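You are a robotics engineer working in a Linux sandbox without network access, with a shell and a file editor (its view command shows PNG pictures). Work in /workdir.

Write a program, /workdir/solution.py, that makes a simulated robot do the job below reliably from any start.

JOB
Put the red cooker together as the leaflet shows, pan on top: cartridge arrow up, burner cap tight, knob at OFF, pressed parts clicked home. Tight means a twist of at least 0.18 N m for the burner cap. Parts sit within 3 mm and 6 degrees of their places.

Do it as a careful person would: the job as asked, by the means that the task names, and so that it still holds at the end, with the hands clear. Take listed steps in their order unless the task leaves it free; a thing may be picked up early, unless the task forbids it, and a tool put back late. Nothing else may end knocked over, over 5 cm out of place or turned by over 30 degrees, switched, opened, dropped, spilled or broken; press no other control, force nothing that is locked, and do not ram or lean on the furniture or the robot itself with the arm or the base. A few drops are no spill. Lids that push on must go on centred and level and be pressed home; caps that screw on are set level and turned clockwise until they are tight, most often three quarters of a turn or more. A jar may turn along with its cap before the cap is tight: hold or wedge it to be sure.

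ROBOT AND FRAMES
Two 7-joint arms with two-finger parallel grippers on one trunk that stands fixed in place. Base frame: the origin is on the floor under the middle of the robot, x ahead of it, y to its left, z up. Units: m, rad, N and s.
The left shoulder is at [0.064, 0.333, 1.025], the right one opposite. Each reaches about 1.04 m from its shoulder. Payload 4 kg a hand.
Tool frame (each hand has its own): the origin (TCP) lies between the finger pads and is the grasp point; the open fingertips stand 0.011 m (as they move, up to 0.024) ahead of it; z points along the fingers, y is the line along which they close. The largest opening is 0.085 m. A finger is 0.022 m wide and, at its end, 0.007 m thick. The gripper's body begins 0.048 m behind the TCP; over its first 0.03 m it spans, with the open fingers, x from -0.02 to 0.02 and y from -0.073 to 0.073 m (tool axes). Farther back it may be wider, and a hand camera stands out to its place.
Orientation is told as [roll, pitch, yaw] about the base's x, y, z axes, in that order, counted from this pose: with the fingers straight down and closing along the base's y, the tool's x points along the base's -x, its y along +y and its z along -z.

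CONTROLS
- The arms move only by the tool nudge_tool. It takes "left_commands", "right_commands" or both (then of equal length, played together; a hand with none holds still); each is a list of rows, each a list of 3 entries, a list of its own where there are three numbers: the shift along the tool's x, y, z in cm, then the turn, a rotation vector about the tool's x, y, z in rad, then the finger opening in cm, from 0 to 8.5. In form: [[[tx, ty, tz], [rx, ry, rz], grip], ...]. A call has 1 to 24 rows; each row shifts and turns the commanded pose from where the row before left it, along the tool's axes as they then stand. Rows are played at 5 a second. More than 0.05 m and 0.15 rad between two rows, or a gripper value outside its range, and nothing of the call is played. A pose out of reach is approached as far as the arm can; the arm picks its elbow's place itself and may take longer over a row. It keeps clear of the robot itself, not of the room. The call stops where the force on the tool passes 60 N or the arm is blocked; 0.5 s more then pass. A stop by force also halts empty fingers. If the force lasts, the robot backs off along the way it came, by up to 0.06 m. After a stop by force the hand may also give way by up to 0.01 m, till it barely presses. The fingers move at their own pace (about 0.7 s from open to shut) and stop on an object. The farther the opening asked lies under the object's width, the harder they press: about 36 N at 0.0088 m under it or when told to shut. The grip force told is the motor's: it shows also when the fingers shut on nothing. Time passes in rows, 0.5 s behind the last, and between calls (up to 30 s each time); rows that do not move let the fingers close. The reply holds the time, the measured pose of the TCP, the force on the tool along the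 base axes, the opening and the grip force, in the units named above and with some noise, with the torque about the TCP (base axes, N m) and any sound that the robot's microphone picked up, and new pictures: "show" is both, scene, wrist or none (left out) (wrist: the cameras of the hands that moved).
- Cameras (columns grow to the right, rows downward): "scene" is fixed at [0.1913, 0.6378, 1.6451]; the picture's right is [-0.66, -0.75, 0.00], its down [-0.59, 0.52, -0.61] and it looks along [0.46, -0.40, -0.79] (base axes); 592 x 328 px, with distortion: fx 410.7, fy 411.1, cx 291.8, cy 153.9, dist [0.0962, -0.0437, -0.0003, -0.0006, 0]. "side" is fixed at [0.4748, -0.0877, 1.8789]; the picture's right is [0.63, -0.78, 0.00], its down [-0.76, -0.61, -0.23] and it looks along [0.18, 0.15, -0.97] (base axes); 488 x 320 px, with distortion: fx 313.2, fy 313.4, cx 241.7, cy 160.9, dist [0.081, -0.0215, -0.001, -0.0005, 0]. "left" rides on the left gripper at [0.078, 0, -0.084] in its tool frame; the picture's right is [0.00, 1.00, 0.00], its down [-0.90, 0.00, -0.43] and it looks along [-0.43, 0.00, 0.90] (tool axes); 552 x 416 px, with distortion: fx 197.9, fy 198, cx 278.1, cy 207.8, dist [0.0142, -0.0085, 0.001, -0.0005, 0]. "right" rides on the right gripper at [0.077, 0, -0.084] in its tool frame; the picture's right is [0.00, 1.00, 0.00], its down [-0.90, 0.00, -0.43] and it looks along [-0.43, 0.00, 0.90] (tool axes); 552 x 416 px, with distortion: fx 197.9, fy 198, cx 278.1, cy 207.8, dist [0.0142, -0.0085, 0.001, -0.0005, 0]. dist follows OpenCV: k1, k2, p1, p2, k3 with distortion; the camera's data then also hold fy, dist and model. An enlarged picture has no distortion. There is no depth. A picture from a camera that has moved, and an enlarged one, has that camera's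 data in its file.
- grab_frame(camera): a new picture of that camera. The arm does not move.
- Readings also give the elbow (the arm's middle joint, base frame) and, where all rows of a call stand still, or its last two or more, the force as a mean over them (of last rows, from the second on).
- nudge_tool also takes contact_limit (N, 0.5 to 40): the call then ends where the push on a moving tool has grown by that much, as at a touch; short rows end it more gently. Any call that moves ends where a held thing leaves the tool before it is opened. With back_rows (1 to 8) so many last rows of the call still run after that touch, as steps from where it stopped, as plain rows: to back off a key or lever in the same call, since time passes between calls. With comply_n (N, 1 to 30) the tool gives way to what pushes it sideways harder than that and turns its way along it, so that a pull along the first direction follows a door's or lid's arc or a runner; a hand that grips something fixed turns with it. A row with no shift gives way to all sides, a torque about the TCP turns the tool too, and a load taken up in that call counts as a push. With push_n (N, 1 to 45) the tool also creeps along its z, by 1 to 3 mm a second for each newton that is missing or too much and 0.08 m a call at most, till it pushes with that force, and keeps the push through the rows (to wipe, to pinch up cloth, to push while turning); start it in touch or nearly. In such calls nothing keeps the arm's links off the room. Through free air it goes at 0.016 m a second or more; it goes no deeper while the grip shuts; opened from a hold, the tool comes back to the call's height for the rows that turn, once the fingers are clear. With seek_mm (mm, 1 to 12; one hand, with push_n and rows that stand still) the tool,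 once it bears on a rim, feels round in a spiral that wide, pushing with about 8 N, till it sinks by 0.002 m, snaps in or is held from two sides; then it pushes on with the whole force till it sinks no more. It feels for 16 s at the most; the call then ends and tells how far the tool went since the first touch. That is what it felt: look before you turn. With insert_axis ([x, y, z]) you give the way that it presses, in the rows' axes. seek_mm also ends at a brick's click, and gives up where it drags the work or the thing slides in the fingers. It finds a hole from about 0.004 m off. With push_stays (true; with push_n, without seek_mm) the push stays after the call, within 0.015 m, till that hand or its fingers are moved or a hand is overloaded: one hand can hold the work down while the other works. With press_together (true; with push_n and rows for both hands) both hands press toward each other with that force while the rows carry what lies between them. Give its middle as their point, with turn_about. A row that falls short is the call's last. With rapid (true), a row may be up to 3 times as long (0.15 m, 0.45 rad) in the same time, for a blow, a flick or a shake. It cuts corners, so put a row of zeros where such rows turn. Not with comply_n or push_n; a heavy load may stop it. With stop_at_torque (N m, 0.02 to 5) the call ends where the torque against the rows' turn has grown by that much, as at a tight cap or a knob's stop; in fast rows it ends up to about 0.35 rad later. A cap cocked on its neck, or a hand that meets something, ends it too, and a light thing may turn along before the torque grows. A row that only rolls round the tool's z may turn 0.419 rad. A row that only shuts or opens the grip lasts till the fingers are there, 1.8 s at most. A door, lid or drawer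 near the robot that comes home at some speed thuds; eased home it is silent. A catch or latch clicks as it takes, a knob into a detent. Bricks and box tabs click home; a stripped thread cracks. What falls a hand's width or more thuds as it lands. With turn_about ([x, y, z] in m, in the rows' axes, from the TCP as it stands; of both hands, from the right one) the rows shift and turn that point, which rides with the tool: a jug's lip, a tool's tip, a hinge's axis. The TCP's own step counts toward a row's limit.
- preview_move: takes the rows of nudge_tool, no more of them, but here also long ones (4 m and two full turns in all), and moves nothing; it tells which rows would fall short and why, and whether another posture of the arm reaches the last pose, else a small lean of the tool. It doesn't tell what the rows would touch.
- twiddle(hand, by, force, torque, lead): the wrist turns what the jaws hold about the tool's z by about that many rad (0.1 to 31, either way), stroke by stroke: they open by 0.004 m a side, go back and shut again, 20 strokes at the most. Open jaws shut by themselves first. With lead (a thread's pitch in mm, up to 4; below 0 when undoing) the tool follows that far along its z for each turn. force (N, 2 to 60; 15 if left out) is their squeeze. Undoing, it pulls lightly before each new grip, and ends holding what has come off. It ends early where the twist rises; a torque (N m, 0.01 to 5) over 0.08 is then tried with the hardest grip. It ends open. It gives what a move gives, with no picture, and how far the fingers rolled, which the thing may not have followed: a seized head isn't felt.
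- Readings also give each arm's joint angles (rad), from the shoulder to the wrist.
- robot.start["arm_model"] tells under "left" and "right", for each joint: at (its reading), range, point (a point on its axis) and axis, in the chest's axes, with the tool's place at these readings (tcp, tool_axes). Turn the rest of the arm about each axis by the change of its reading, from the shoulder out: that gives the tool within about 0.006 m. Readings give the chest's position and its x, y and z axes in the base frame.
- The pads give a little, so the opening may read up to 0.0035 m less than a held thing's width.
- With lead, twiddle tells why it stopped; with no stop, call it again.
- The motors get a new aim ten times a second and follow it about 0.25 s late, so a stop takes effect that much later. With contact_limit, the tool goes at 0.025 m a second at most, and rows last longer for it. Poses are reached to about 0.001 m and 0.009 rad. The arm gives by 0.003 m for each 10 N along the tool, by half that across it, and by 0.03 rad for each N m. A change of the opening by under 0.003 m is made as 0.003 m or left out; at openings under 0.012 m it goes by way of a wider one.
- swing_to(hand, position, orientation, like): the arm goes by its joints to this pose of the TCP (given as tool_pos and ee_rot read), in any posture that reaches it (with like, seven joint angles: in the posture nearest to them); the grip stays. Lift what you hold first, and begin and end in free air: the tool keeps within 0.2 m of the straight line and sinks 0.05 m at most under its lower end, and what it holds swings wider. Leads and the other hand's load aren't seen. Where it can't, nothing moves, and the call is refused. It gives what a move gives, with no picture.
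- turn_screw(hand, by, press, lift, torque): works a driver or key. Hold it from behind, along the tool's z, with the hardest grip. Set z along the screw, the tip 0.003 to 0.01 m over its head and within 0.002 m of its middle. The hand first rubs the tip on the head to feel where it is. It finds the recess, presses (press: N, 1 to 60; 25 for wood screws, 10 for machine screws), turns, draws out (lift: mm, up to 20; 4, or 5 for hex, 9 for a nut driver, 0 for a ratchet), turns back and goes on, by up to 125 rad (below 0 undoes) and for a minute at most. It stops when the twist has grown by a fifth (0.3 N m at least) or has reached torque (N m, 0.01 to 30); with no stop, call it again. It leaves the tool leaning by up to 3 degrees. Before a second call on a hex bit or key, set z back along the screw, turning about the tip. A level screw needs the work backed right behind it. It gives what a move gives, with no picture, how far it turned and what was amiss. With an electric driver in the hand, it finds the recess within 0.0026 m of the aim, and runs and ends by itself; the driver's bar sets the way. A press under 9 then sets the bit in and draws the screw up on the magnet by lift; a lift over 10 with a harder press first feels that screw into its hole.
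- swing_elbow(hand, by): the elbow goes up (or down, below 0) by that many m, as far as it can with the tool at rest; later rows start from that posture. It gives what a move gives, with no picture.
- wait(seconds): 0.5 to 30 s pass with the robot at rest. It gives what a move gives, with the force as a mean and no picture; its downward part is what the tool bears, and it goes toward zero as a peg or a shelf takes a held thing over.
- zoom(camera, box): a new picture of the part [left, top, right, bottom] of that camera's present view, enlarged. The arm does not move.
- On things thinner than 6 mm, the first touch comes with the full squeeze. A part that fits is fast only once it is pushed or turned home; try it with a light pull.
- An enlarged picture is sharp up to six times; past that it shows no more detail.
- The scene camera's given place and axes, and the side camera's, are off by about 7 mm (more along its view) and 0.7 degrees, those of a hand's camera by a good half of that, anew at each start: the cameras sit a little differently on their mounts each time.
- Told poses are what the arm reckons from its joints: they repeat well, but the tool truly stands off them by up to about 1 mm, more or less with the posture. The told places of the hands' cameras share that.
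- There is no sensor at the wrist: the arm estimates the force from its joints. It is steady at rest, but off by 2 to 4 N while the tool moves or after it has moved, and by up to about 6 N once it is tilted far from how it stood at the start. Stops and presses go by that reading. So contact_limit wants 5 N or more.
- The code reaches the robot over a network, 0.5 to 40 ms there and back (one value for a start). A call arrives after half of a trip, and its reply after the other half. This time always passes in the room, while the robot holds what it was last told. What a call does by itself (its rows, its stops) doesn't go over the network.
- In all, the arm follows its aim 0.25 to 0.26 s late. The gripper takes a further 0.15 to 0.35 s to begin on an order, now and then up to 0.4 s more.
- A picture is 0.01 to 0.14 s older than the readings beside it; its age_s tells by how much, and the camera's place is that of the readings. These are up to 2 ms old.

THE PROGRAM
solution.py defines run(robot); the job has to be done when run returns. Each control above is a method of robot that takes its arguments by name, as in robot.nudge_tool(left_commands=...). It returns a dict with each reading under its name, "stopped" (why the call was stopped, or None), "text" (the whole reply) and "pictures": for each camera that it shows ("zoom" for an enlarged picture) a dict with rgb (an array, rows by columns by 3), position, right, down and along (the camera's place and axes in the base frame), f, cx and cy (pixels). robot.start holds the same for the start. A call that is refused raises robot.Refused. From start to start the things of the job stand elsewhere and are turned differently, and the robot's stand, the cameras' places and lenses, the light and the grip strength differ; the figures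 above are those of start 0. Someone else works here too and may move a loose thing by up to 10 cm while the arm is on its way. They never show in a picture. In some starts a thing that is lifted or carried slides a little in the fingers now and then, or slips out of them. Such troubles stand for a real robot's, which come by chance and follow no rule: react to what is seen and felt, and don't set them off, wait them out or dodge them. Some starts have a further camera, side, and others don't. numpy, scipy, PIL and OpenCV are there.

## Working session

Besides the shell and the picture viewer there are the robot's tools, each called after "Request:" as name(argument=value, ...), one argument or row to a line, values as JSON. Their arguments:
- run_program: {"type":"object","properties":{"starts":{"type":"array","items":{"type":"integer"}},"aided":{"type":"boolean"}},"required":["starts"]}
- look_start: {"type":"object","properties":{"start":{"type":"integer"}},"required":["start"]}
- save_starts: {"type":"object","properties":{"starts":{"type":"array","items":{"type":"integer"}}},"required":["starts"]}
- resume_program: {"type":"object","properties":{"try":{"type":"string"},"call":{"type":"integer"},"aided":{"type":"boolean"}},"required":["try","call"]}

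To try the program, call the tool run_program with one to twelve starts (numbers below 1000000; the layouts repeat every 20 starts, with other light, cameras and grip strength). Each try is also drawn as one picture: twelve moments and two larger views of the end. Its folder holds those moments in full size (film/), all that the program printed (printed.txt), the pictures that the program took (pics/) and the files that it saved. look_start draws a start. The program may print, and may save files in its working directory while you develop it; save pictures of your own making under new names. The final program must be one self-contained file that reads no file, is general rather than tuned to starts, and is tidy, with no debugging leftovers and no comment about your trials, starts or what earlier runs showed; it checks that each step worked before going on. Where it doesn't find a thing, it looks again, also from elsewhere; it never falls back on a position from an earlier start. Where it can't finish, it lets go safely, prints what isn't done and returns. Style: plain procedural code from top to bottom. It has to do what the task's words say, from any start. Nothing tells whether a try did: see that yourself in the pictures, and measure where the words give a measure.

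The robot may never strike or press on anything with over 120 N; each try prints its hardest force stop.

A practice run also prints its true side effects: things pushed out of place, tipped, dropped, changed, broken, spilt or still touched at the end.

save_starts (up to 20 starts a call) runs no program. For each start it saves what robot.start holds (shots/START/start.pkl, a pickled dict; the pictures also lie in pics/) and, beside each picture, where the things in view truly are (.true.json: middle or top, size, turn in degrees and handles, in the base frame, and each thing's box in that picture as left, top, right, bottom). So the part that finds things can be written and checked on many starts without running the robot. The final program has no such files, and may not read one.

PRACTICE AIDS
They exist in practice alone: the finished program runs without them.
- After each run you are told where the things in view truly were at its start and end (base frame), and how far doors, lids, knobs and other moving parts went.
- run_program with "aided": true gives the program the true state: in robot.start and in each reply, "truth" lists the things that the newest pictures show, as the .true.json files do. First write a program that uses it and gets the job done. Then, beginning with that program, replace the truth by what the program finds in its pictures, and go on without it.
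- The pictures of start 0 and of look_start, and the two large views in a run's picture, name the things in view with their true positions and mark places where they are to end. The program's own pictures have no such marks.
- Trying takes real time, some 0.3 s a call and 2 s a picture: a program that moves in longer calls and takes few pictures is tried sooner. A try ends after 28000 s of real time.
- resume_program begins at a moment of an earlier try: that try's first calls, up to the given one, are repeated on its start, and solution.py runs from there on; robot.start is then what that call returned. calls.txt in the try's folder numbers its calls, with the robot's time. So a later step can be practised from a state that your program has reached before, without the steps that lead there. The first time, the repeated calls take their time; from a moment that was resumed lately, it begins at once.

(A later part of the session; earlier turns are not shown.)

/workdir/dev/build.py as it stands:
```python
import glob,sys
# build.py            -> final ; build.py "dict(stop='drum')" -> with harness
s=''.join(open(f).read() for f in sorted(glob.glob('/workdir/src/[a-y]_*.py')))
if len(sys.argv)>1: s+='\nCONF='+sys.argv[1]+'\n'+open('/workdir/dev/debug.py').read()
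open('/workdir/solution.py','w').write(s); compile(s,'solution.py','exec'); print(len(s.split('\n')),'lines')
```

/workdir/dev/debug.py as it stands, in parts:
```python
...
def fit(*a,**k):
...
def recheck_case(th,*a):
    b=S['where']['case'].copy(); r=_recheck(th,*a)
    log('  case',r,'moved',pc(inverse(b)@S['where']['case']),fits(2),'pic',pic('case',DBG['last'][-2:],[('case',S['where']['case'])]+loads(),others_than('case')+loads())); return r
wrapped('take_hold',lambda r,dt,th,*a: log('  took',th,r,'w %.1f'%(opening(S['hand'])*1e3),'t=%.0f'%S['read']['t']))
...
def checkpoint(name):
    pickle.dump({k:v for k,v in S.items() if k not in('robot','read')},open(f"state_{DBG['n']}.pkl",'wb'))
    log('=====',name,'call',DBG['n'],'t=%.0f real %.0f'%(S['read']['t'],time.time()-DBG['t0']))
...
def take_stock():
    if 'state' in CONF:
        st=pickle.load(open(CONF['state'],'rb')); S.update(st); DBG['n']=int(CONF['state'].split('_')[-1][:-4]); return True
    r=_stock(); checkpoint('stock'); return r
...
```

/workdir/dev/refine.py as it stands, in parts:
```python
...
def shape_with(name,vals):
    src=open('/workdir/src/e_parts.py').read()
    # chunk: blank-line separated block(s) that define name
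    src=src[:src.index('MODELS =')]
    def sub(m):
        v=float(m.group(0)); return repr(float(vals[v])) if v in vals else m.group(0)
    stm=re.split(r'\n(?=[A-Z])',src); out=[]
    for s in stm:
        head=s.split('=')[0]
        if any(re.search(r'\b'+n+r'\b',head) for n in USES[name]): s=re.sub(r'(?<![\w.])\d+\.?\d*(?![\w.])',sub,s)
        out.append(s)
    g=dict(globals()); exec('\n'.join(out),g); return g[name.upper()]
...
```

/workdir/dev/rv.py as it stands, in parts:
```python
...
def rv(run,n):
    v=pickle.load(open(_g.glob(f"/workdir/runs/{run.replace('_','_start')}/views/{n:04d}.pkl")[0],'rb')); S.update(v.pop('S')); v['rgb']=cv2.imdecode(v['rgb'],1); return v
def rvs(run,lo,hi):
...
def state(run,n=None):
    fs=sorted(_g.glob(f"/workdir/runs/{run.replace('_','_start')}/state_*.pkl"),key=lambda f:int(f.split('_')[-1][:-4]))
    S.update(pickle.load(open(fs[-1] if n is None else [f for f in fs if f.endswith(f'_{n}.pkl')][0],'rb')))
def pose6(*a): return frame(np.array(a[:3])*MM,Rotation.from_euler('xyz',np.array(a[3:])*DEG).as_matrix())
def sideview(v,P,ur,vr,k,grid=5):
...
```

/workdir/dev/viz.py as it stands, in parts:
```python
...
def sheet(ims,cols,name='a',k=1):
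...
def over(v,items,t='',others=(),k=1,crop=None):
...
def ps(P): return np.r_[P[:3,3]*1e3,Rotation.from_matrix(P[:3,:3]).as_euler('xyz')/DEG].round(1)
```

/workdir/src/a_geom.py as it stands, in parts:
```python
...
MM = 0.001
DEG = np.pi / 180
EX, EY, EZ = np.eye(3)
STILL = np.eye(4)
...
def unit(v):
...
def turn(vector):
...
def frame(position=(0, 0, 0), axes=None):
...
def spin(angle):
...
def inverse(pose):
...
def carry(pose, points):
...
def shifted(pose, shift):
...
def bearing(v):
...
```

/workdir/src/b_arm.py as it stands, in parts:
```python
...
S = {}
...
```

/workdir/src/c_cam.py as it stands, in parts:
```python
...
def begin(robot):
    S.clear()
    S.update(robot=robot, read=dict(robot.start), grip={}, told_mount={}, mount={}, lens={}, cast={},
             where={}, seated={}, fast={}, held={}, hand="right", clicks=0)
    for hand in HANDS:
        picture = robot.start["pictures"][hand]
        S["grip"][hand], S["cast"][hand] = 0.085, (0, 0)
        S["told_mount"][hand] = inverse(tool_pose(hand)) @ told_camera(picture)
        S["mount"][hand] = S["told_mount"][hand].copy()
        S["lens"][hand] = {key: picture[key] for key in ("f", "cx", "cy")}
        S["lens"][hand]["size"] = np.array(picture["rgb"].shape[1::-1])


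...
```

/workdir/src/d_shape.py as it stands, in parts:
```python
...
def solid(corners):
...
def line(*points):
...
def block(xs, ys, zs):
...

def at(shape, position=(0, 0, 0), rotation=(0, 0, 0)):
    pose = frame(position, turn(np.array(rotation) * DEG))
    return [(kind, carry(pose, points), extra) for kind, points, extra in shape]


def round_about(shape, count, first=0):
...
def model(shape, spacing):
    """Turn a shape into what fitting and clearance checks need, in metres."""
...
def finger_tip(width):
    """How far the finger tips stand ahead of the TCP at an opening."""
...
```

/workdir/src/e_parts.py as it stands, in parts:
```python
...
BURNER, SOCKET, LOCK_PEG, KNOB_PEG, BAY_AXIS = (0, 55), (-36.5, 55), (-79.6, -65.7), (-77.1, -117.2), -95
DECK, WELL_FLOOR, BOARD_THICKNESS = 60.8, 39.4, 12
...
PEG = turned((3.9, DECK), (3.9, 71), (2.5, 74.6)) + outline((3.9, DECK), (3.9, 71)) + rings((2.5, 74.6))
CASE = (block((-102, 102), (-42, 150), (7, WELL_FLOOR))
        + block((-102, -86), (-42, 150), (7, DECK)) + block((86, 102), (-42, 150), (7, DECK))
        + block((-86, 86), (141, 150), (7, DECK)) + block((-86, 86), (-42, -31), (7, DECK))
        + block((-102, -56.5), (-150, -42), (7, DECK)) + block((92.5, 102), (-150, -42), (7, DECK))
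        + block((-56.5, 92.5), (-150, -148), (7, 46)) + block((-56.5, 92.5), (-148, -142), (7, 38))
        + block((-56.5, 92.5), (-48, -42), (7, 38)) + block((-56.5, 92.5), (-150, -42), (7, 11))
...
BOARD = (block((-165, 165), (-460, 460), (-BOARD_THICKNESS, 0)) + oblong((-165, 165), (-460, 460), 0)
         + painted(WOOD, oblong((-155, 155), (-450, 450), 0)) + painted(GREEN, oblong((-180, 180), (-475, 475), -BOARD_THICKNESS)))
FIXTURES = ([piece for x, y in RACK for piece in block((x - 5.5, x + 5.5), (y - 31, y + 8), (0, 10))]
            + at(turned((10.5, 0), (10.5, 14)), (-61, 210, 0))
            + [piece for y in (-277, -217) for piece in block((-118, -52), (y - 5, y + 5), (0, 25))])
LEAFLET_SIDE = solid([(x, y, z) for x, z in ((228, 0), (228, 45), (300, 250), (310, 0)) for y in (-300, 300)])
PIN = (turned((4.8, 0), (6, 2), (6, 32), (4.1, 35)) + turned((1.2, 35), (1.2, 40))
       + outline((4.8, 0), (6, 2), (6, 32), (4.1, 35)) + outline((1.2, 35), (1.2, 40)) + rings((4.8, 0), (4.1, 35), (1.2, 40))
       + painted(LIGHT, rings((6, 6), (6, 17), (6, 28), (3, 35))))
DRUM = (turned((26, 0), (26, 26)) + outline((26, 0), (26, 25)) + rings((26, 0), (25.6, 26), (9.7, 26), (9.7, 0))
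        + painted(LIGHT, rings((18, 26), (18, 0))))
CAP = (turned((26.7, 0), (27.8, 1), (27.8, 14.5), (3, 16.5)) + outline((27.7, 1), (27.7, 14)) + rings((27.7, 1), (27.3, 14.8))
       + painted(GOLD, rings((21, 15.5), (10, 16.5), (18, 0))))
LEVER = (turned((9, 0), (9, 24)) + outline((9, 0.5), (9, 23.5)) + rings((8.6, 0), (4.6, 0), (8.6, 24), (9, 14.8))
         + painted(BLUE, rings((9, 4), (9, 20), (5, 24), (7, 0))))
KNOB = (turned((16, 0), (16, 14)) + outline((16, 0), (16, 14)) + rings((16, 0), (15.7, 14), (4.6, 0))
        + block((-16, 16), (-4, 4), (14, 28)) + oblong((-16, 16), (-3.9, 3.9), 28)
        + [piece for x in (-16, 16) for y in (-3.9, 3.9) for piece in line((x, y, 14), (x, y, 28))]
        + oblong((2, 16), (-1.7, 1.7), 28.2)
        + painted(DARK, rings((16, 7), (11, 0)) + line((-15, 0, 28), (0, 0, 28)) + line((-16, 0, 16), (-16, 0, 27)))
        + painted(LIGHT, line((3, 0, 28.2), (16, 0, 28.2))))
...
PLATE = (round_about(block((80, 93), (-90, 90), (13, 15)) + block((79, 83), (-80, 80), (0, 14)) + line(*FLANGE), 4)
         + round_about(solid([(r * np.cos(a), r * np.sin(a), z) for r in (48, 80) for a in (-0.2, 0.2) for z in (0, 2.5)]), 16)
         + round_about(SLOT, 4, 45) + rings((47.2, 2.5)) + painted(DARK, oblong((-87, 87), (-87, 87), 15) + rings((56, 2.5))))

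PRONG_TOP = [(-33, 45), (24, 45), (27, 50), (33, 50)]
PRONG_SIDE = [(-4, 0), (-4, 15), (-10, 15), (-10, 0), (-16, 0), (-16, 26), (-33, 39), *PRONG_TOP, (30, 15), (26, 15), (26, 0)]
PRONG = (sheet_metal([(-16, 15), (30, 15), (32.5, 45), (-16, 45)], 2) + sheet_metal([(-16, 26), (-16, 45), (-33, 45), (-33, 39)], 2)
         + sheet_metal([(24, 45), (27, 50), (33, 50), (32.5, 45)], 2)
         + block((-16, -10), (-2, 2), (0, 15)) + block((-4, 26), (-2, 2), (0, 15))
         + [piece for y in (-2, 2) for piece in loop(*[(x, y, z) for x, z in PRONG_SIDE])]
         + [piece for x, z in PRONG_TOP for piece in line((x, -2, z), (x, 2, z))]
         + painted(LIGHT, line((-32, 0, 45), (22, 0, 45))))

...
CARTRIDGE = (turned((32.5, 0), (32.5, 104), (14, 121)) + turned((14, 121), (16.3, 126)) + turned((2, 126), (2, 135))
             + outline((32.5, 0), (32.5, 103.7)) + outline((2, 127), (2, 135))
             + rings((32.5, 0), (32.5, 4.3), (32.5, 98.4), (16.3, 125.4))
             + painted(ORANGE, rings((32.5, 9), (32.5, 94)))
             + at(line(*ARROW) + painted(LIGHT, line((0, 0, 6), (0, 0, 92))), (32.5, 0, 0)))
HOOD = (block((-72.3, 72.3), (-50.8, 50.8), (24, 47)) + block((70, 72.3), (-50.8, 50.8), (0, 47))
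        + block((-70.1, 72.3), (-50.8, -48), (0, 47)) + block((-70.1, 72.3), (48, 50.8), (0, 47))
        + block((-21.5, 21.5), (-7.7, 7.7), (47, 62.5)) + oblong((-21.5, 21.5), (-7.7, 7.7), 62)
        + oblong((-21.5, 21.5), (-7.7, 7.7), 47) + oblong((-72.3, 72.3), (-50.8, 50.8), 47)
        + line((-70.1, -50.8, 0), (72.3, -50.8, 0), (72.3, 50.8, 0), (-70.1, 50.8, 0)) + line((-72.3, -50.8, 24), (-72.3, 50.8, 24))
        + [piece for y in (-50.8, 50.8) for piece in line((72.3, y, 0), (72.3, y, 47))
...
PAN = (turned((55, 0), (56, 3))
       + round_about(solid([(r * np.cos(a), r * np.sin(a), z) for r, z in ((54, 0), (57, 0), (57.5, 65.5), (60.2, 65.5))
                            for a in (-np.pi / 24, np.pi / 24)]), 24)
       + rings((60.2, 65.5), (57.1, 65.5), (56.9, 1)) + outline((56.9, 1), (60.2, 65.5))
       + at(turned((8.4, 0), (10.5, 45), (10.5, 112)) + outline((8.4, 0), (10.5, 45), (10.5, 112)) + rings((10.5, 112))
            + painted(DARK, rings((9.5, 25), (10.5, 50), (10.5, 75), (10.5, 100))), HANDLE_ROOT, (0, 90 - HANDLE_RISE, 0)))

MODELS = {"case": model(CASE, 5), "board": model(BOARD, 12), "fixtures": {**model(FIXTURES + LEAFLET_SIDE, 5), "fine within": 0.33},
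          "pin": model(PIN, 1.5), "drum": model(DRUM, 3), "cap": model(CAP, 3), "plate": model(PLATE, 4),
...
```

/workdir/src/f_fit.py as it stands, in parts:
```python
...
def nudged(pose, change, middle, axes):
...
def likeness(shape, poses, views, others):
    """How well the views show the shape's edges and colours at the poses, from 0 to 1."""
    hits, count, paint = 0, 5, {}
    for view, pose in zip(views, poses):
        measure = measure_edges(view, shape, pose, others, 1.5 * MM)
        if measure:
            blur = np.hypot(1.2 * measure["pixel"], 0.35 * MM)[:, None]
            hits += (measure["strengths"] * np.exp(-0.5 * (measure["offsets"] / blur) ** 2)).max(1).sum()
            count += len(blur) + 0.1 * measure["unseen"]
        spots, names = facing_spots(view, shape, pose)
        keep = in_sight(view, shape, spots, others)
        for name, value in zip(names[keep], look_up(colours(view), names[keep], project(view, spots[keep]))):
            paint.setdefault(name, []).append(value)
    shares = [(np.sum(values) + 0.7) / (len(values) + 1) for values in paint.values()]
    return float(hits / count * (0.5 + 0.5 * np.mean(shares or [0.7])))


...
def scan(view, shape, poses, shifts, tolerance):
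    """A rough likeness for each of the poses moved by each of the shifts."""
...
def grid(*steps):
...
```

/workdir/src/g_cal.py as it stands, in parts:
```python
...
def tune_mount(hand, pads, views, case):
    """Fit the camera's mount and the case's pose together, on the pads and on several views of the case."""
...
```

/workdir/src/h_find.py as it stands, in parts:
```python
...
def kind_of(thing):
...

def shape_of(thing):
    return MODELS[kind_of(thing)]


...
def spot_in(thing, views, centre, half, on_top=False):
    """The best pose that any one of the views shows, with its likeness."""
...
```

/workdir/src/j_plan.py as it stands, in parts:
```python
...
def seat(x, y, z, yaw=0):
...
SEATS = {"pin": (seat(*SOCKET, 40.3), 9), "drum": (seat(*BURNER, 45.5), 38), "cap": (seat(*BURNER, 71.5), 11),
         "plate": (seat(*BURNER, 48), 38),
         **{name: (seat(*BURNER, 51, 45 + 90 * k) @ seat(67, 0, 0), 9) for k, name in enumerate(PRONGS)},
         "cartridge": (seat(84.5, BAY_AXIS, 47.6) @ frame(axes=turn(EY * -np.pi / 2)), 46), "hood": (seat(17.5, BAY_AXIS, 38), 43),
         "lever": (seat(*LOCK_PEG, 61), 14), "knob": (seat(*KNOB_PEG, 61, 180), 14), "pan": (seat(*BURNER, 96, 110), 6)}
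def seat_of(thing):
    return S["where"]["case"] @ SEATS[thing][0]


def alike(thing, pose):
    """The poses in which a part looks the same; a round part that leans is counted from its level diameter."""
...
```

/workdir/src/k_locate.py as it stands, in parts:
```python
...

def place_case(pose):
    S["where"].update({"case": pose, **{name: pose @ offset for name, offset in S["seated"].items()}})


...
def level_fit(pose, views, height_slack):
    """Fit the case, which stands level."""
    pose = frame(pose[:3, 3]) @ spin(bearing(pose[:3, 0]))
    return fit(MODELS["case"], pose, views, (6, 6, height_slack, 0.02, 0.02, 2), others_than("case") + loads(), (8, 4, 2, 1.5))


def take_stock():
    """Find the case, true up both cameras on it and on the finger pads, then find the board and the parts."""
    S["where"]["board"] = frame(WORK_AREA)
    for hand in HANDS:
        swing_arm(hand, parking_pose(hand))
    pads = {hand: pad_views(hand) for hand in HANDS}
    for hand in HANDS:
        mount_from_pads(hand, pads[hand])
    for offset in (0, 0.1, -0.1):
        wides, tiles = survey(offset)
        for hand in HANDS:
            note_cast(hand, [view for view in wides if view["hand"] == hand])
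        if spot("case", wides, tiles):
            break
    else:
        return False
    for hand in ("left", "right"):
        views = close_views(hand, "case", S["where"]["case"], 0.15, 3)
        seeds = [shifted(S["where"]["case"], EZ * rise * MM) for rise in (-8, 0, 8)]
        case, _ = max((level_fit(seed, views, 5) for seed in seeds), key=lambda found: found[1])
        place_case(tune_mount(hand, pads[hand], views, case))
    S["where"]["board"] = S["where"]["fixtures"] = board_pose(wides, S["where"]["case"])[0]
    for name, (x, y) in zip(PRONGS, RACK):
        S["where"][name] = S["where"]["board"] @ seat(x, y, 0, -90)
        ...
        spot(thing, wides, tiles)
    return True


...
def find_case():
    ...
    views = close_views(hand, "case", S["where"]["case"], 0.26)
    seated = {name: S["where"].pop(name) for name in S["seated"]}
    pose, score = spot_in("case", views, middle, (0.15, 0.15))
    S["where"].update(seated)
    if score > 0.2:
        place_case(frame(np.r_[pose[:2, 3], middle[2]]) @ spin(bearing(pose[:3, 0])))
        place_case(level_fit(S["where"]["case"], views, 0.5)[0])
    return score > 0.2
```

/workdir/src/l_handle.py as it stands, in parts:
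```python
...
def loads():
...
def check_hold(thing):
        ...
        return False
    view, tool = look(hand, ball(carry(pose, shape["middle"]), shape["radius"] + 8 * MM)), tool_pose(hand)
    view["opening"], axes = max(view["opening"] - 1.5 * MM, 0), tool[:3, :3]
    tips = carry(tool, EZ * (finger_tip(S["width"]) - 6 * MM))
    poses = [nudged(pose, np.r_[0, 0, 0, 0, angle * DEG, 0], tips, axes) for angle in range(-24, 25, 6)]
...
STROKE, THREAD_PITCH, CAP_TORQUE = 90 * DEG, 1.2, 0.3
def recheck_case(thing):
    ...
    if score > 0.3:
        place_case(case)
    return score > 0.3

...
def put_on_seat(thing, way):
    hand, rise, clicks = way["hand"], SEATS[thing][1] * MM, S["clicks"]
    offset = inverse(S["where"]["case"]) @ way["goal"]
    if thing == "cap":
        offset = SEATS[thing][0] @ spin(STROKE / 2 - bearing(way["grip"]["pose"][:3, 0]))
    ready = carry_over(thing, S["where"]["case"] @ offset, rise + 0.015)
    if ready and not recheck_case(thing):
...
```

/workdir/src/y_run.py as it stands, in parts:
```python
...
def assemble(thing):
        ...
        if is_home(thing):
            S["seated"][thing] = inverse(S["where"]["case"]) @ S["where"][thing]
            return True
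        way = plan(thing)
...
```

View /workdir/v/a.jpg

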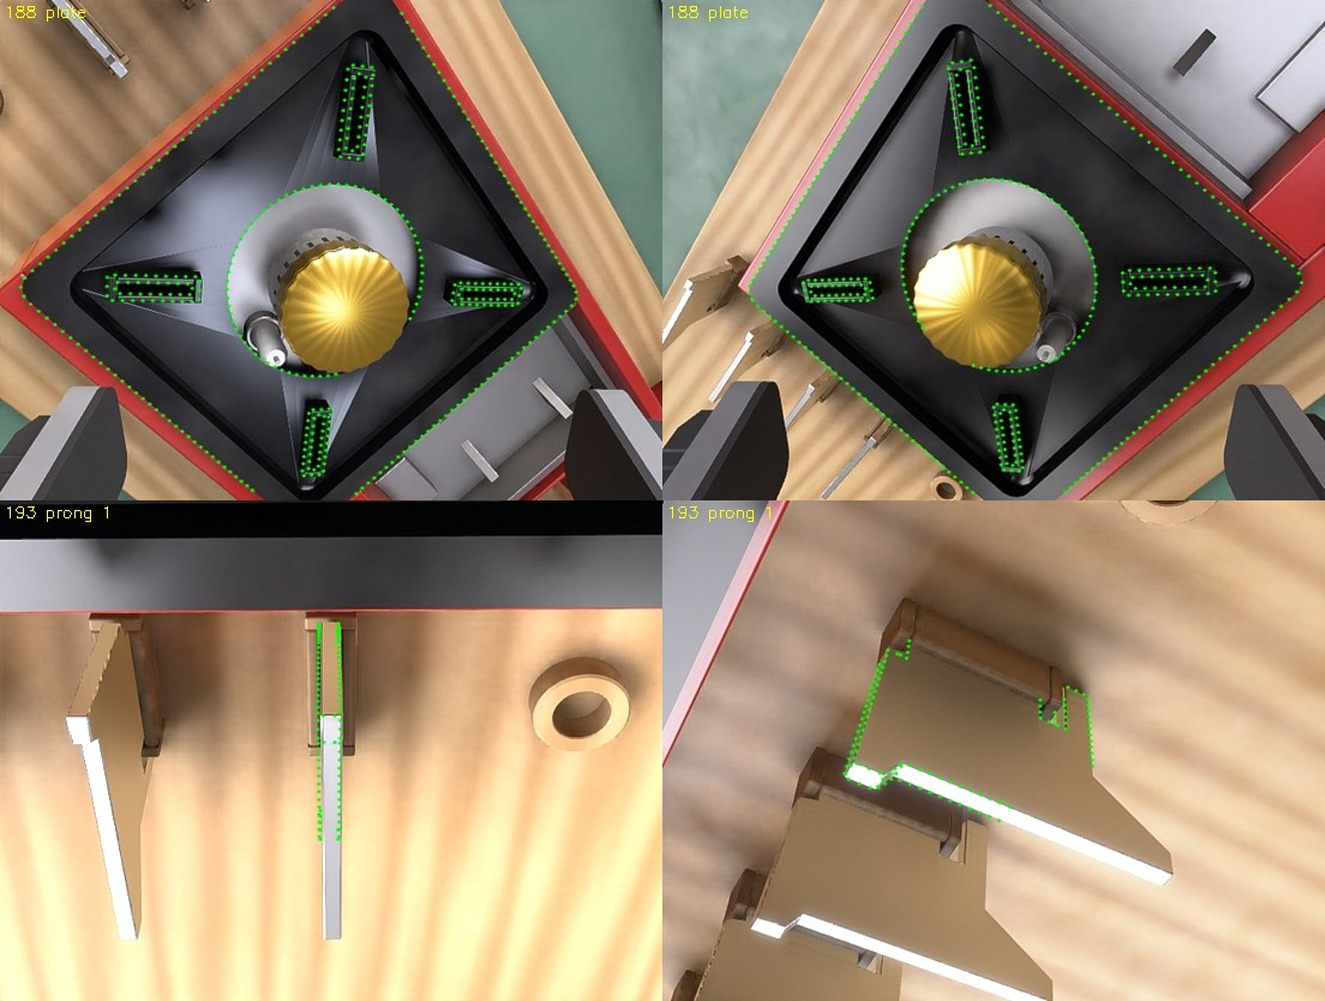

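```bash
cd /workdir && cat > /tmp/a.py <<'EOF'
exec(open('/workdir/dev/rv.py').read())
state('016_11',188)
for k,P in S['where'].items(): print(k,ps(P))
EOF
python3 /tmp/a.py; head -20 runs/013_start11/log.txt | cut -c1-160; cat dev/lib.py; head -c 1500 dev/all.txt
```

```text
board [683.5  78.2 752.   -0.    0.    0.6]
case [682.9  71.7 752.4  -0.    0.    0.6]
fixtures [683.5  78.2 752.   -0.    0.    0.6]
prong 1 [676.4 284.1 752.   -0.   -0.  -89.4]
prong 2 [721.4 284.6 752.   -0.   -0.  -89.4]
prong 3 [766.4 285.  752.   -0.   -0.  -89.4]
prong 4 [811.4 285.5 752.   -0.   -0.  -89.4]
hood [ 784.1 -168.7  751.3   -1.1    0.3  174.5]
cartridge [ 599.2 -118.6  785.5  -76.1  -88.   166.8]
pan [707.9 306.9 787.4  19.6  32.7 125.8]
knob [662.9 539.1 767.7 -90.2  49.4 115.4]
lever [ 497.7  195.4  746.2   50.1  -89.3 -119.5]
pin [646.9 126.4 793.2  -0.1  -0.   -3.2]
drum [ 683.4  126.7  798.     0.    -0.  -158. ]
cap [ 681.9  126.6  825.6   -0.    -0.7 -150.6]
plate [683.5 127.4 802.9  -0.    0.2   0.8]
  25 spot case 674.8 72.1 743.6 -0.2 7.2 0.0 0.65 3s
  31 mount left -0.5 -2.2 -0.4 0.0 -0.1 -0.6 case 674.3 72.6 752.7 0.0 0.0 0.6
  40 mount right 0.3 0.8 -1.8 -0.3 -0.3 -0.5 case 682.6 72.9 752.0 -0.0 0.0 0.4
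  40 spot plate 717.3 480.6 751.9 0.1 0.6 88.3 0.69 1s
  40 spot hood 784.1 -168.7 751.3 -1.1 0.3 174.5 0.79 1s
  40 spot cartridge 599.2 -118.6 785.5 -76.1 -88.0 166.8 0.69 1s
  40 spot pan 707.9 306.9 787.4 19.6 32.7 125.8 0.4 5s
  40 spot drum 577.7 551.7 747.9 -15.1 0.6 -1.1 0.78 3s
  40 spot cap 569.4 411.1 754.7 -1.8 2.7 0.6 0.79 1s
  40 spot knob 662.9 539.1 767.7 -90.2 49.4 115.4 0.55 9s
  40 spot lever 497.7 195.4 746.2 50.1 -89.3 -119.5 0.68 1s
  40 spot pin 525.0 118.3 746.6 0.1 -82.3 59.8 0.78 4s
  40 ===== stock call 40 t=66 real 77
  46 best pin 530.0 118.5 758.5 94.8 -87.0 -38.0 |case -152.3 46.8 6.5 95.0 -87.0 -38.7 0.77 0.42 1s pic 1
  46 PLAN pin ('left', 'seat', 'cost 2.5', 'tilt 35', 'w 12/28/28', 'lean 55') 1s
  51     nudge_tool {'contact_limit': 8} F [2.9 1.  0.2] w 28.2 | 
  54   hold pin True w 11.5 shift [ 0.3 -0.1 -0.1] turn [-0.1  0.4 -0.2] 0.60 0.62 0.62 0.39 0.26 pic 2
  54   picked pin True t=117
  58   case True moved 0.0 -0.4 0.3 0.0 -0.0 0.2 0.26 0.60 pic 3
  59   hold pin True w 11.5 shift [ 0.1  0.  -0.1] turn [-0.   0.4 -0.1] 0.60 0.61 0.61 0.46 0.49 pic 4
import glob as _g, pickle, json, time, sys, os
for _f in sorted(_g.glob('/workdir/src/[a-y]_*.py')): exec(compile(open(_f).read(),_f,'exec'))
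np.set_printoptions(precision=4,suppress=True,linewidth=200)
def T(name,r=None):
    r=r or S['robot'].start
    return [t for t in r['truth'] if name in t['name']]
def rundir(d):
    if d=='last': return sorted(_g.glob('/workdir/runs/*'))[-1]
    return d if os.path.exists(d) else _g.glob('/workdir/runs/'+d+'*')[0]
--- 0 {'scene': ((328, 592), 410.7, [0.19, 0.64, 1.65]), 'right': ((416, 552), 197.9, [0.37, -0.11, 1.13]), 'left': ((416, 552), 197.9, [0.36, 0.33, 1.2]), 'side': ((320, 488), 313.2, [0.47, -0.09, 1.88])} [0.0, -0.0, 1.0247]
    burner cap [0.585, 0.455, 0.76] [0.056, 0.056, 0.016] -91.0 0 [0.752, 0.768] 
    burner drum [0.609, 0.588, 0.762] [0.052, 0.052, 0.026] -18.0 24 [0.737, 0.787] 
    cartridge hood [0.779, -0.125, 0.783] [0.102, 0.145, 0.063] -97.0 0 [0.752, 0.815] 
    cooker board [0.69, 0.118, 0.763] [0.92, 0.33, 0.046] -91.0 0 [0.74, 0.786] 
    lever grip [0.493, 0.235, 0.749] [0.018, 0.018, 0.024] -134.0 90 [0.736, 0.761] 
    little custard pan [0.716, -0.272, 0.801] [0.228, 0.12, 0.099] 179.0 0 [0.752, 0.851] [[0.644, -0.271, 0.832]]
    pan prong [0.688, 0.324, 0.777] [0.066, 0.004, 0.05] -91.0 0 [0.752, 0.802] 
    pan prong [0.733, 0.323, 0.777] [0.066, 0.004, 0.05] -91.0 0 [0.752, 0.802] 
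    pan prong [0.778, 0.323, 0.777] [0.066, 0.004, 0.05] -91.0 0 [0.752, 0.802] 
    pan prong [0.823, 0.322, 0.777] [0.066, 0.004, 0.05] -91.0 0 [0.752, 0.802] 
    pointer knob [0.569, 0.38, 0.766] [0.032, 0.032, 0.028] -41.0 0 [0.752, 0.78] 
    red cooker case [0.69, 0.113, 0.794] [0.3, 0.204, 0.083] -91.0 0 [0.752, 0.835] 
    short orange cartridge [0.601, -0.143, 0.786] [0.065, 0.065, 0.135] 179.0 90 [0.753, 0.82] 
    spark pin [0.533, 0.073, 0.758] [0.012, 0.012, 0.04] -138.0 90 [0.752, 0.764] 
    square drip plate [0.792, 0.514, 0.759] [0.186, 0.186, 0.015] 5
```

```bash
cd /workdir && grep -A16 -- '--- 11 ' dev/all.txt | cut -c1-130 | tail -16; cat > /tmp/a.py <<'EOF'
exec(open('/workdir/dev/rv.py').read())
state('016_11',188)
S['where']['pan']=pose6(655,-337,752,0,0,-90); S['where']['knob']=pose6(530,276,752,0,0,-43)
pickle.dump(dict(S),open('/tmp/state_188.pkl','wb'))
EOF
python3 /tmp/a.py; mkdir -p st; cp /tmp/state_188.pkl st/; python3 dev/build.py "dict(state='/workdir/st/state_188.pkl',once=SEATS,stop='hood')"; tail -8 runs/016_start11/calls.txt | cut -c1-100
```

```text
    burner cap [0.569, 0.412, 0.76] [0.056, 0.056, 0.016] -89.0 0 [0.752, 0.768] 
    burner drum [0.578, 0.556, 0.76] [0.052, 0.052, 0.026] 89.0 17 [0.74, 0.78] 
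    cartridge hood [0.783, -0.168, 0.783] [0.102, 0.145, 0.063] 84.0 0 [0.752, 0.815] 
    lever grip [0.494, 0.209, 0.749] [0.018, 0.018, 0.024] 20.0 90 [0.738, 0.759] 
    little custard pan [0.655, -0.391, 0.801] [0.228, 0.12, 0.099] -90.0 0 [0.752, 0.851] [[0.655, -0.463, 0.832]]
    pan prong [0.675, 0.284, 0.777] [0.066, 0.004, 0.05] -89.0 0 [0.752, 0.802] 
    pan prong [0.72, 0.284, 0.777] [0.066, 0.004, 0.05] -89.0 0 [0.752, 0.802] 
    pan prong [0.765, 0.285, 0.777] [0.066, 0.004, 0.05] -89.0 0 [0.752, 0.802] 
    pan prong [0.81, 0.285, 0.777] [0.066, 0.004, 0.05] -89.0 0 [0.752, 0.802] 
    pointer knob [0.53, 0.276, 0.766] [0.032, 0.032, 0.028] -43.0 0 [0.752, 0.78] 
    red cooker case [0.682, 0.073, 0.794] [0.3, 0.204, 0.083] -89.0 0 [0.752, 0.835] 
    short orange cartridge [0.599, -0.186, 0.786] [0.065, 0.065, 0.135] -179.0 90 [0.753, 0.82] 
    spark pin [0.519, 0.102, 0.758] [0.012, 0.012, 0.04] 147.0 90 [0.751, 0.765] 
    square drip plate [0.716, 0.48, 0.759] [0.186, 0.186, 0.015] -92.0 0 [0.752, 0.767] 
--- 12 {'scene': ((328, 592), 430.3, [0.24, 0.83, 2.01]), 'right': ((416, 552), 197.9, [0.37, -0.1, 1.15]), 'left': ((416, 552), 1
    burner cap [0.558, 0.457, 0.76] [0.056, 0.056, 0.016] -34.0 0 [0.752, 0.768] 
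1697 lines
186 428.1 s zoom
187 432.1 s nudge_tool
188 432.1 s zoom
189 433.7 s nudge_tool
190 436.2 s nudge_tool
191 436.2 s zoom
192 439.1 s nudge_tool
193 439.1 s zoom
```

Request:
resume_program(
  try="016_start11",
  call=188,
)

```text
start 11: the program ran to its end; ended at 500 s after 38 calls; force stops 0; side effects: none; picture: runs/017_start11/film.png
truly, at the start (base frame, m): red cooker case middle [0.682, 0.073, 0.794], turned -89.0 degrees; burner drum middle [0.578, 0.556, 0.76], turned 89.0 degrees; square drip plate middle [0.716, 0.48, 0.759], turned -92.0 degrees; pan prong middle [0.81, 0.285, 0.777], turned -89.0 degrees; pan prong middle [0.765, 0.285, 0.777], turned -89.0 degrees; pan prong middle [0.72, 0.284, 0.777], turned -89.0 degrees; pan prong middle [0.675, 0.284, 0.777], turned -89.0 degrees; short orange cartridge middle [0.599, -0.186, 0.786], turned -179.0 degrees; cartridge hood middle [0.783, -0.168, 0.783], turned 84.0 degrees; little custard pan middle [0.655, -0.391, 0.801], turned -90.0 degrees; spark pin middle [0.519, 0.102, 0.758], turned 147.0 degrees; burner cap middle [0.569, 0.412, 0.76], turned -89.0 degrees; pointer knob middle [0.53, 0.276, 0.766], turned -43.0 degrees; lever grip middle [0.494, 0.209, 0.749], turned 20.0 degrees
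truly, at the end (base frame, m): red cooker case middle [0.682, 0.073, 0.794], turned -89.0 degrees; burner drum middle [0.682, 0.128, 0.811], turned 60.0 degrees; square drip plate middle [0.683, 0.127, 0.809], turned -89.0 degrees; pan prong middle [0.81, 0.285, 0.777], turned -89.0 degrees; pan prong middle [0.765, 0.285, 0.777], turned -89.0 degrees; pan prong middle [0.72, 0.284, 0.777], turned -89.0 degrees; pan prong middle [0.676, 0.283, 0.777], turned -89.0 degrees; short orange cartridge middle [0.6, -0.186, 0.786], turned -179.0 degrees; cartridge hood middle [0.783, -0.168, 0.783], turned 84.0 degrees; little custard pan middle [0.655, -0.391, 0.801], turned -90.0 degrees; spark pin middle [0.645, 0.127, 0.812], turned -123.0 degrees; burner cap middle [0.682, 0.128, 0.832], turned -95.0 degrees; pointer knob middle [0.53, 0.276, 0.766], turned -43.0 degrees; lever grip middle [0.494, 0.209, 0.749], turned 20.0 degrees; cooker board middle [0.682, 0.078, 0.763], turned -89.0 degrees; cooker leaflet middle [1.024, 0.07, 0.873], turned -102.0 degrees
['prong 1 FAILED']
```

```bash
cd /workdir && dev/lg 017_11; python3 dev/pics.py 3 0.9 017_11:2,3,4,5
```

```text
 193 best prong 1 675.3 283.4 752.1 -0.2 -0.1 -89.3 |case -5.4 211.7 -0.3 -0.2 -0.1 -89.9 0.70 0.40 1s pic 1
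 193 PLAN prong 1 ('left', 'seat', 'cost 0.2', 'tilt 10', 'w 4/20/20', 'lean 10') 0s
 199 took prong 1 True w 3.8 t=449
 200 {cl14} F [-0.4 -0.2 -0.8] w 3.8 | 
 201 hold prong 1 True w 3.8 shift [-4.2 0.3 -3.2] turn [ 0.8 21.9 -2.1] 0.56 0.57 0.63 0.52 0.47 pic 2
 204 hold prong 1 True w 3.8 shift [ 4.3 -0.5 2.7] turn [ -1. -21.1 1.9] 0.64 0.72 0.55 0.81 0.65 pic 3
 206 case False moved 0.0 0.0 0.0 0.0 0.0 0.0 0.65 0.19 pic 4
 210 spot case 688.5 68.7 745.0 -1.5 -1.2 0.1 0.51 1s
 210 FIND CASE True 681.7 73.0 752.1 0.0 -0.0 1.0
 212 hold prong 1 True w 3.8 shift [-0.1 0.3 0.1] turn [-0.2 -0. -0.3] 0.78 0.80 0.80 0.80 0.80 pic 5
 214 case False moved 0.0 0.0 0.0 0.0 0.0 0.0 0.80 0.24 pic 6
 217 hold prong 1 True w 3.8 shift [-0.2 -0.3 -0.1] turn [0.1 0.5 0.1] 0.57 0.57 0.56 0.60 0.53 pic 7
 219 {cl5} F [0.8 1.3 0.4] w 3.8 | row 6 : TOUCH
 226 best prong 1 675.6 282.7 752.4 0.0 -0.6 -89.3 |case -2.4 209.8 0.3 0.0 -0.6 -90.3 0.86 0.85 1s pic 8
 226 ===== prong 1 False call 226 t=500 real 402
 226 END real 402
```

View /workdir/v/a.jpg

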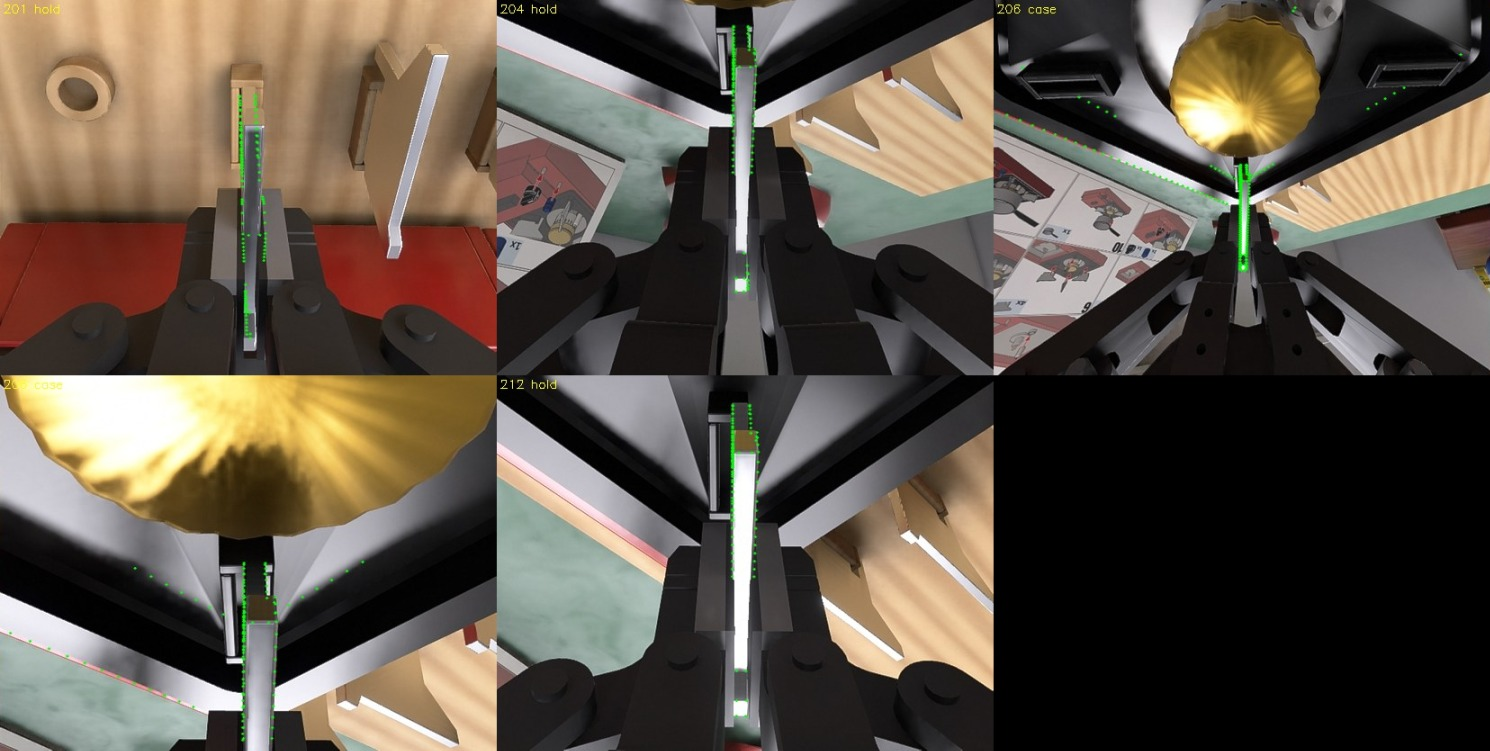

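```bash
cd /workdir && python3 - <<'EOF'
import re
def sub(f,a,b,n=1):
    s=open(f).read(); assert a in s,(f,a); open(f,'w').write(s.replace(a,b) if n==0 else s.replace(a,b,n))
open('/workdir/dev/sub.py','w').write('''def sub(f,a,b,n=1):
    f='/workdir/src/'+[x for x in __import__('os').listdir('/workdir/src') if x.startswith(f+'_')][0] if len(f)==1 else f
    s=open(f).read(); assert a in s,(f,a); open(f,'w').write(s.replace(a,b) if n==0 else s.replace(a,b,n))
''')
exec(open('/workdir/dev/sub.py').read())
sub('d','''def at(shape, position=(0, 0, 0), rotation=(0, 0, 0)):
    pose = frame(position, turn(np.array(rotation) * DEG))
    return [(kind, carry(pose, points), extra) for kind, points, extra in shape]
''','''def placed(shape, pose):
    return [(kind, carry(pose, points * MM) / MM, extra) for kind, points, extra in shape]


def at(shape, position=(0, 0, 0), rotation=(0, 0, 0)):
    return placed(shape, frame(np.array(position) * MM, turn(np.array(rotation) * DEG)))
''')
sub('e','''CASE = (block((-102, 102), (-42, 150), (7, WELL_FLOOR))
''','''CASE = (block((-102, 102), (-42, 150), (7, WELL_FLOOR)) + block((-60, 60), (-100, 100), (0, 7))
''')
sub('e','''         + round_about(solid([(r * np.cos(a), r * np.sin(a), z) for r in (48, 80) for a in (-0.2, 0.2) for z in (0, 2.5)]), 16)
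''','''         + round_about(solid([(r * np.cos(a), r * np.sin(a), z) for r in (48, 80) for a in (-0.2, 0.2) for z in (0, 2.5)]), 16)
         + round_about(block((36, 83), (36, 83), (0, 2.5)) + block((70, 83), (-40, 40), (0, 2.5)), 4)
''')
sub('e','''         + [piece for x, z in PRONG_TOP for piece in line((x, -2, z), (x, 2, z))]
''','''         + [piece for x, z in PRONG_SIDE for piece in line((x, -1.5, z), (x, 1.5, z)) * 2]
''')
sub('e','''PRONG_TOP = [(-33, 45), (24, 45), (27, 50), (33, 50)]
PRONG_SIDE = [(-4, 0), (-4, 15), (-10, 15), (-10, 0), (-16, 0), (-16, 26), (-33, 39), *PRONG_TOP, (30, 15), (26, 15), (26, 0)]
''','''PRONG_SIDE = [(-4, 0), (-4, 15), (-10, 15), (-10, 0), (-16, 0), (-16, 26), (-33, 39), (-33, 45), (24, 45), (27, 50), (33, 50),
              (30, 15), (26, 15), (26, 0)]
''')
s=open('src/e_parts.py').read()
s=s[:s.index('MODELS = {')]+'''# Each shape, and how far apart (mm) its edges are sampled.
SHAPES = {"case": (CASE, 5), "board": (BOARD, 12), "fixtures": (FIXTURES + LEAFLET_SIDE, 5), "pin": (PIN, 1.5), "drum": (DRUM, 3),
          "cap": (CAP, 3), "plate": (PLATE, 4), "prong": (PRONG, 2), "cartridge": (CARTRIDGE, 4), "hood": (HOOD, 4),
          "lever": (LEVER, 1.5), "knob": (KNOB, 2), "pan": (PAN, 5)}
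MODELS = {kind: model(*shape) for kind, shape in SHAPES.items()}
MODELS["fixtures"]["fine within"] = 0.33
'''
open('src/e_parts.py','w').write(s)
sub('f','''            hits += (measure["strengths"] * np.exp(-0.5 * (measure["offsets"] / blur) ** 2)).max(1).sum()
            count += len(blur) + 0.1 * measure["unseen"]
''','''            weights = 1 - 0.85 * (unit(measure["ways"]) @ view.get("fixed along", np.zeros(3))) ** 2
            hits += weights @ (measure["strengths"] * np.exp(-0.5 * (measure["offsets"] / blur) ** 2)).max(1)
            count += weights.sum() + 0.1 * measure["unseen"] * weights.mean()
''')
sub('h','''def shape_of(thing):
    return MODELS[kind_of(thing)]
''','''def shape_of(thing):
    return S["cooker"] if thing == "case" else MODELS[kind_of(thing)]
''')
sub('c','''seated={}, fast={}''','''seated={}, cooker=MODELS["case"], fast={}''')
sub('k','''def place_case(pose):
    S["where"].update({"case": pose, **{name: pose @ offset for name, offset in S["seated"].items()}})
''','''def join_up():
    """From here on, the case and the parts seated on it count as one shape."""
    pieces = [piece for name, offset in S["seated"].items() for piece in placed(SHAPES[kind_of(name)][0], offset)]
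    S["cooker"] = model(CASE + pieces, 4)
''')
sub('k','''fit(MODELS["case"], pose, views, (6''','''fit(shape_of("case"), pose, views, (6''')
sub('k','''        place_case(tune_mount(hand, pads[hand], views, case))''','''        S["where"]["case"] = tune_mount(hand, pads[hand], views, case)''')
sub('k','''    seated = {name: S["where"].pop(name) for name in S["seated"]}
    pose, score = spot_in("case", views, middle, (0.15, 0.15))
    S["where"].update(seated)
    if score > 0.2:
        place_case(frame(np.r_[pose[:2, 3], middle[2]]) @ spin(bearing(pose[:3, 0])))
        place_case(level_fit(S["where"]["case"], views, 0.5)[0])
''','''    pose, score = spot_in("case", views, middle, (0.15, 0.15))
    if score > 0.2:
        S["where"]["case"] = level_fit(frame(np.r_[pose[:2, 3], middle[2]], pose[:3, :3]), views, 0.5)[0]
''')
sub('l','''        place_case(case)
''','''        S["where"]["case"] = case
''')
sub('l','''    view["opening"], axes = max(view["opening"] - 1.5 * MM, 0), tool[:3, :3]
''','''    view["opening"], view["fixed along"], axes = max(view["opening"] - 1.5 * MM, 0), tool[:3, 1], tool[:3, :3]
''')
sub('j','''"plate": (seat(*BURNER, 48), 38)''','''"plate": (seat(*BURNER, 50), 36)''')
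sub('j','''seat(*BURNER, 51, 45 + 90 * k)''','''seat(*BURNER, 53, 45 + 90 * k)''')
sub('j','''    return S["where"]["case"] @ SEATS[thing][0]
''','''    """Where a part is to go; what stands on the plate follows the plate's play in the case."""
    on_plate = kind_of(thing) in ("prong", "pan") and "plate" in S["seated"]
    return S["where"]["case"] @ (S["seated"]["plate"] @ inverse(SEATS["plate"][0]) if on_plate else STILL) @ SEATS[thing][0]
''')
sub('y','''            S["seated"][thing] = inverse(S["where"]["case"]) @ S["where"][thing]
''','''            pose = min(alike(thing, S["where"].pop(thing)), key=lambda pose: np.linalg.norm(pose - seat_of(thing)))
            S["seated"][thing] = inverse(S["where"]["case"]) @ pose
            join_up()
''')
sub('l','''    offset = inverse(S["where"]["case"]) @ way["goal"]
    if thing == "cap":
        offset = SEATS[thing][0] @ spin(STROKE / 2 - bearing(way["grip"]["pose"][:3, 0]))
''','''    offset = inverse(S["where"]["case"]) @ way["goal"]
    if thing == "cap":
        offset = SEATS[thing][0] @ spin(STROKE / 2 - bearing(way["grip"]["pose"][:3, 0]))
''')
sub('dev/debug.py',"[('case',S['where']['case'])]+loads()","[(shape_of('case'),S['where']['case'])]+loads()")
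sub('dev/debug.py',"if k not in('robot','read')},f)","if k not in('robot','read','cooker')},f)")
sub('dev/debug.py',"if k not in('robot','read')},open","if k not in('robot','read','cooker')},open")
sub('dev/debug.py',"S.update(st); ","S.update(st); [S['where'].pop(k,0) for k in S['seated']]; join_up(); ")
sub('dev/rv.py',"S.update(v.pop('S')); ","S.update(v.pop('S')); [S['where'].pop(k,0) for k in S['seated']]; join_up(); ")
sub('dev/rv.py',"][0],'rb')))\ndef pose6","][0],'rb'))); [S['where'].pop(k,0) for k in S['seated']]; join_up()\ndef pose6")
EOF
cat > /tmp/a.py <<'EOF'
exec(open('/workdir/dev/rv.py').read())
ims=[]
for n in (201,204,212,217):
    v=rv('017_11',n); held=S['held']['prong 1']
    if n==201: h0=held
    S['hand']='left'; tool=v['tool']; pose=tool@h0; shape=MODELS['prong']
    v["opening"], v["fixed along"], axes = max(v["opening"] - 1.5 * MM, 0), tool[:3, 1], tool[:3, :3]
    tips = carry(tool, EZ * (finger_tip(S["width"]) - 6 * MM))
    poses = [nudged(pose, np.r_[0, 0, 0, 0, angle * DEG, 0], tips, axes) for angle in range(-24, 25, 6)]
    shifts = grid(np.arange(-12, 13, 2), [0], np.arange(-6, 15, 2)) * MM @ axes.T
    scores = scan(v, shape, poses, shifts, 1.5 * MM) - 4 * np.linalg.norm(shifts, axis=1)
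    seeds = [pose] + [shifted(poses[k], shifts[scores[k].argmax()]) for k in np.argsort(-scores.max(1))[:3]]
    stayed = fit(shape, pose, [v], (0.7, 0.3, 0.7, 0.5, 1, 1), (), (3, 2, 1.5, 1.5), axes)
    slid = [fit(shape, seed, [v], (2, 0.5, 2, 1.5, 5, 3), (), (4, 2.5, 1.5, 1.5), axes, pose) for seed in seeds]
    for P,sc in [stayed]+slid: print(n,round(sc,2),ps(inverse(pose)@P))
    ims.append(over(v,[(shape,stayed[0])],n,k=2)[:620,400:700])
sheet(ims,4)
for ns in ((205,206),(213,214)):
    vs=[rv('017_11',n) for n in ns]; S['held']={}
    P,sc=fit(shape_of('case'),S['where']['case'],vs,(6,6,0.3,0.02,0.02,2),[(MODELS['prong'],vs[0]['tool']@h0)],(8,4,2,1.5)); print(ps(P),sc,ps(S['where']['case']))
EOF
python3 /tmp/a.py
```

```text
201 0.47 [-0.1 -0.2  0.2 -0.1  0.   0.6]
201 0.47 [-2.1 -0.3  1.4 -0.3  1.1  0.7]
201 0.36 [-8.2  0.4  7.2  1.8 21.8  1.5]
201 0.28 [-6.8  0.   4.   1.1 16.9  1.2]
201 0.35 [ 0.8 -0.1  4.  -0.1 12.1  0.7]
204 0.78 [-0.1 -0.1  0.2  0.1  0.4  0.2]
204 0.78 [-0.3 -0.1  0.3  0.2  0.5  0.2]
204 0.78 [-0.3 -0.1  0.3  0.2  0.5  0.2]
204 0.66 [-1.3 -0.1  0.9  0.2  4.7  0.3]
204 0.78 [-0.3 -0.1  0.3  0.2  0.5  0.2]
212 0.76 [-0.3  0.3  0.2  0.1  0.6  0.7]
212 0.76 [-0.5  0.3  0.4  0.2  0.7  0.8]
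212 0.76 [-0.5  0.3  0.4  0.2  0.7  0.8]
212 0.76 [-0.5  0.3  0.4 -0.   0.7  1. ]
212 0.76 [-0.5  0.3  0.3  0.4  0.7  0.5]
217 0.53 [-0.4 -0.1  0.4  0.1  0.5  0.5]
217 0.54 [-0.8 -0.1  0.7  0.1  0.7  0.5]
217 0.44 [-8.8  0.6  7.9  2.1 22.2  1.4]
217 0.37 [-6.4  0.7  5.4  2.  16.5  1.4]
217 0.31 [-0.1  0.8  6.   1.8 10.4  1.8]Traceback (most recent call last):
  File "<stdin>", line 100, in <module>
  File "<string>", line 3, in sub
AssertionError: ('dev/debug.py', "if k not in('robot','read')},f)")
Traceback (most recent call last):
  File "/tmp/a.py", line 20, in <module>
    P,sc=fit(shape_of('case'),S['where']['case'],vs,(6,6,0.3,0.02,0.02,2),[(MODELS['prong'],vs[0]['tool']@h0)],(8,4,2,1.5)); print(ps(P),sc,ps(S['where']['case']))
             ~~~~~~~~^^^^^^^^
  File "/workdir/src/h_find.py", line 35, in shape_of
    return S["cooker"] if thing == "case" else MODELS[kind_of(thing)]
           ~^^^^^^^^^^
KeyError: 'cooker'
```

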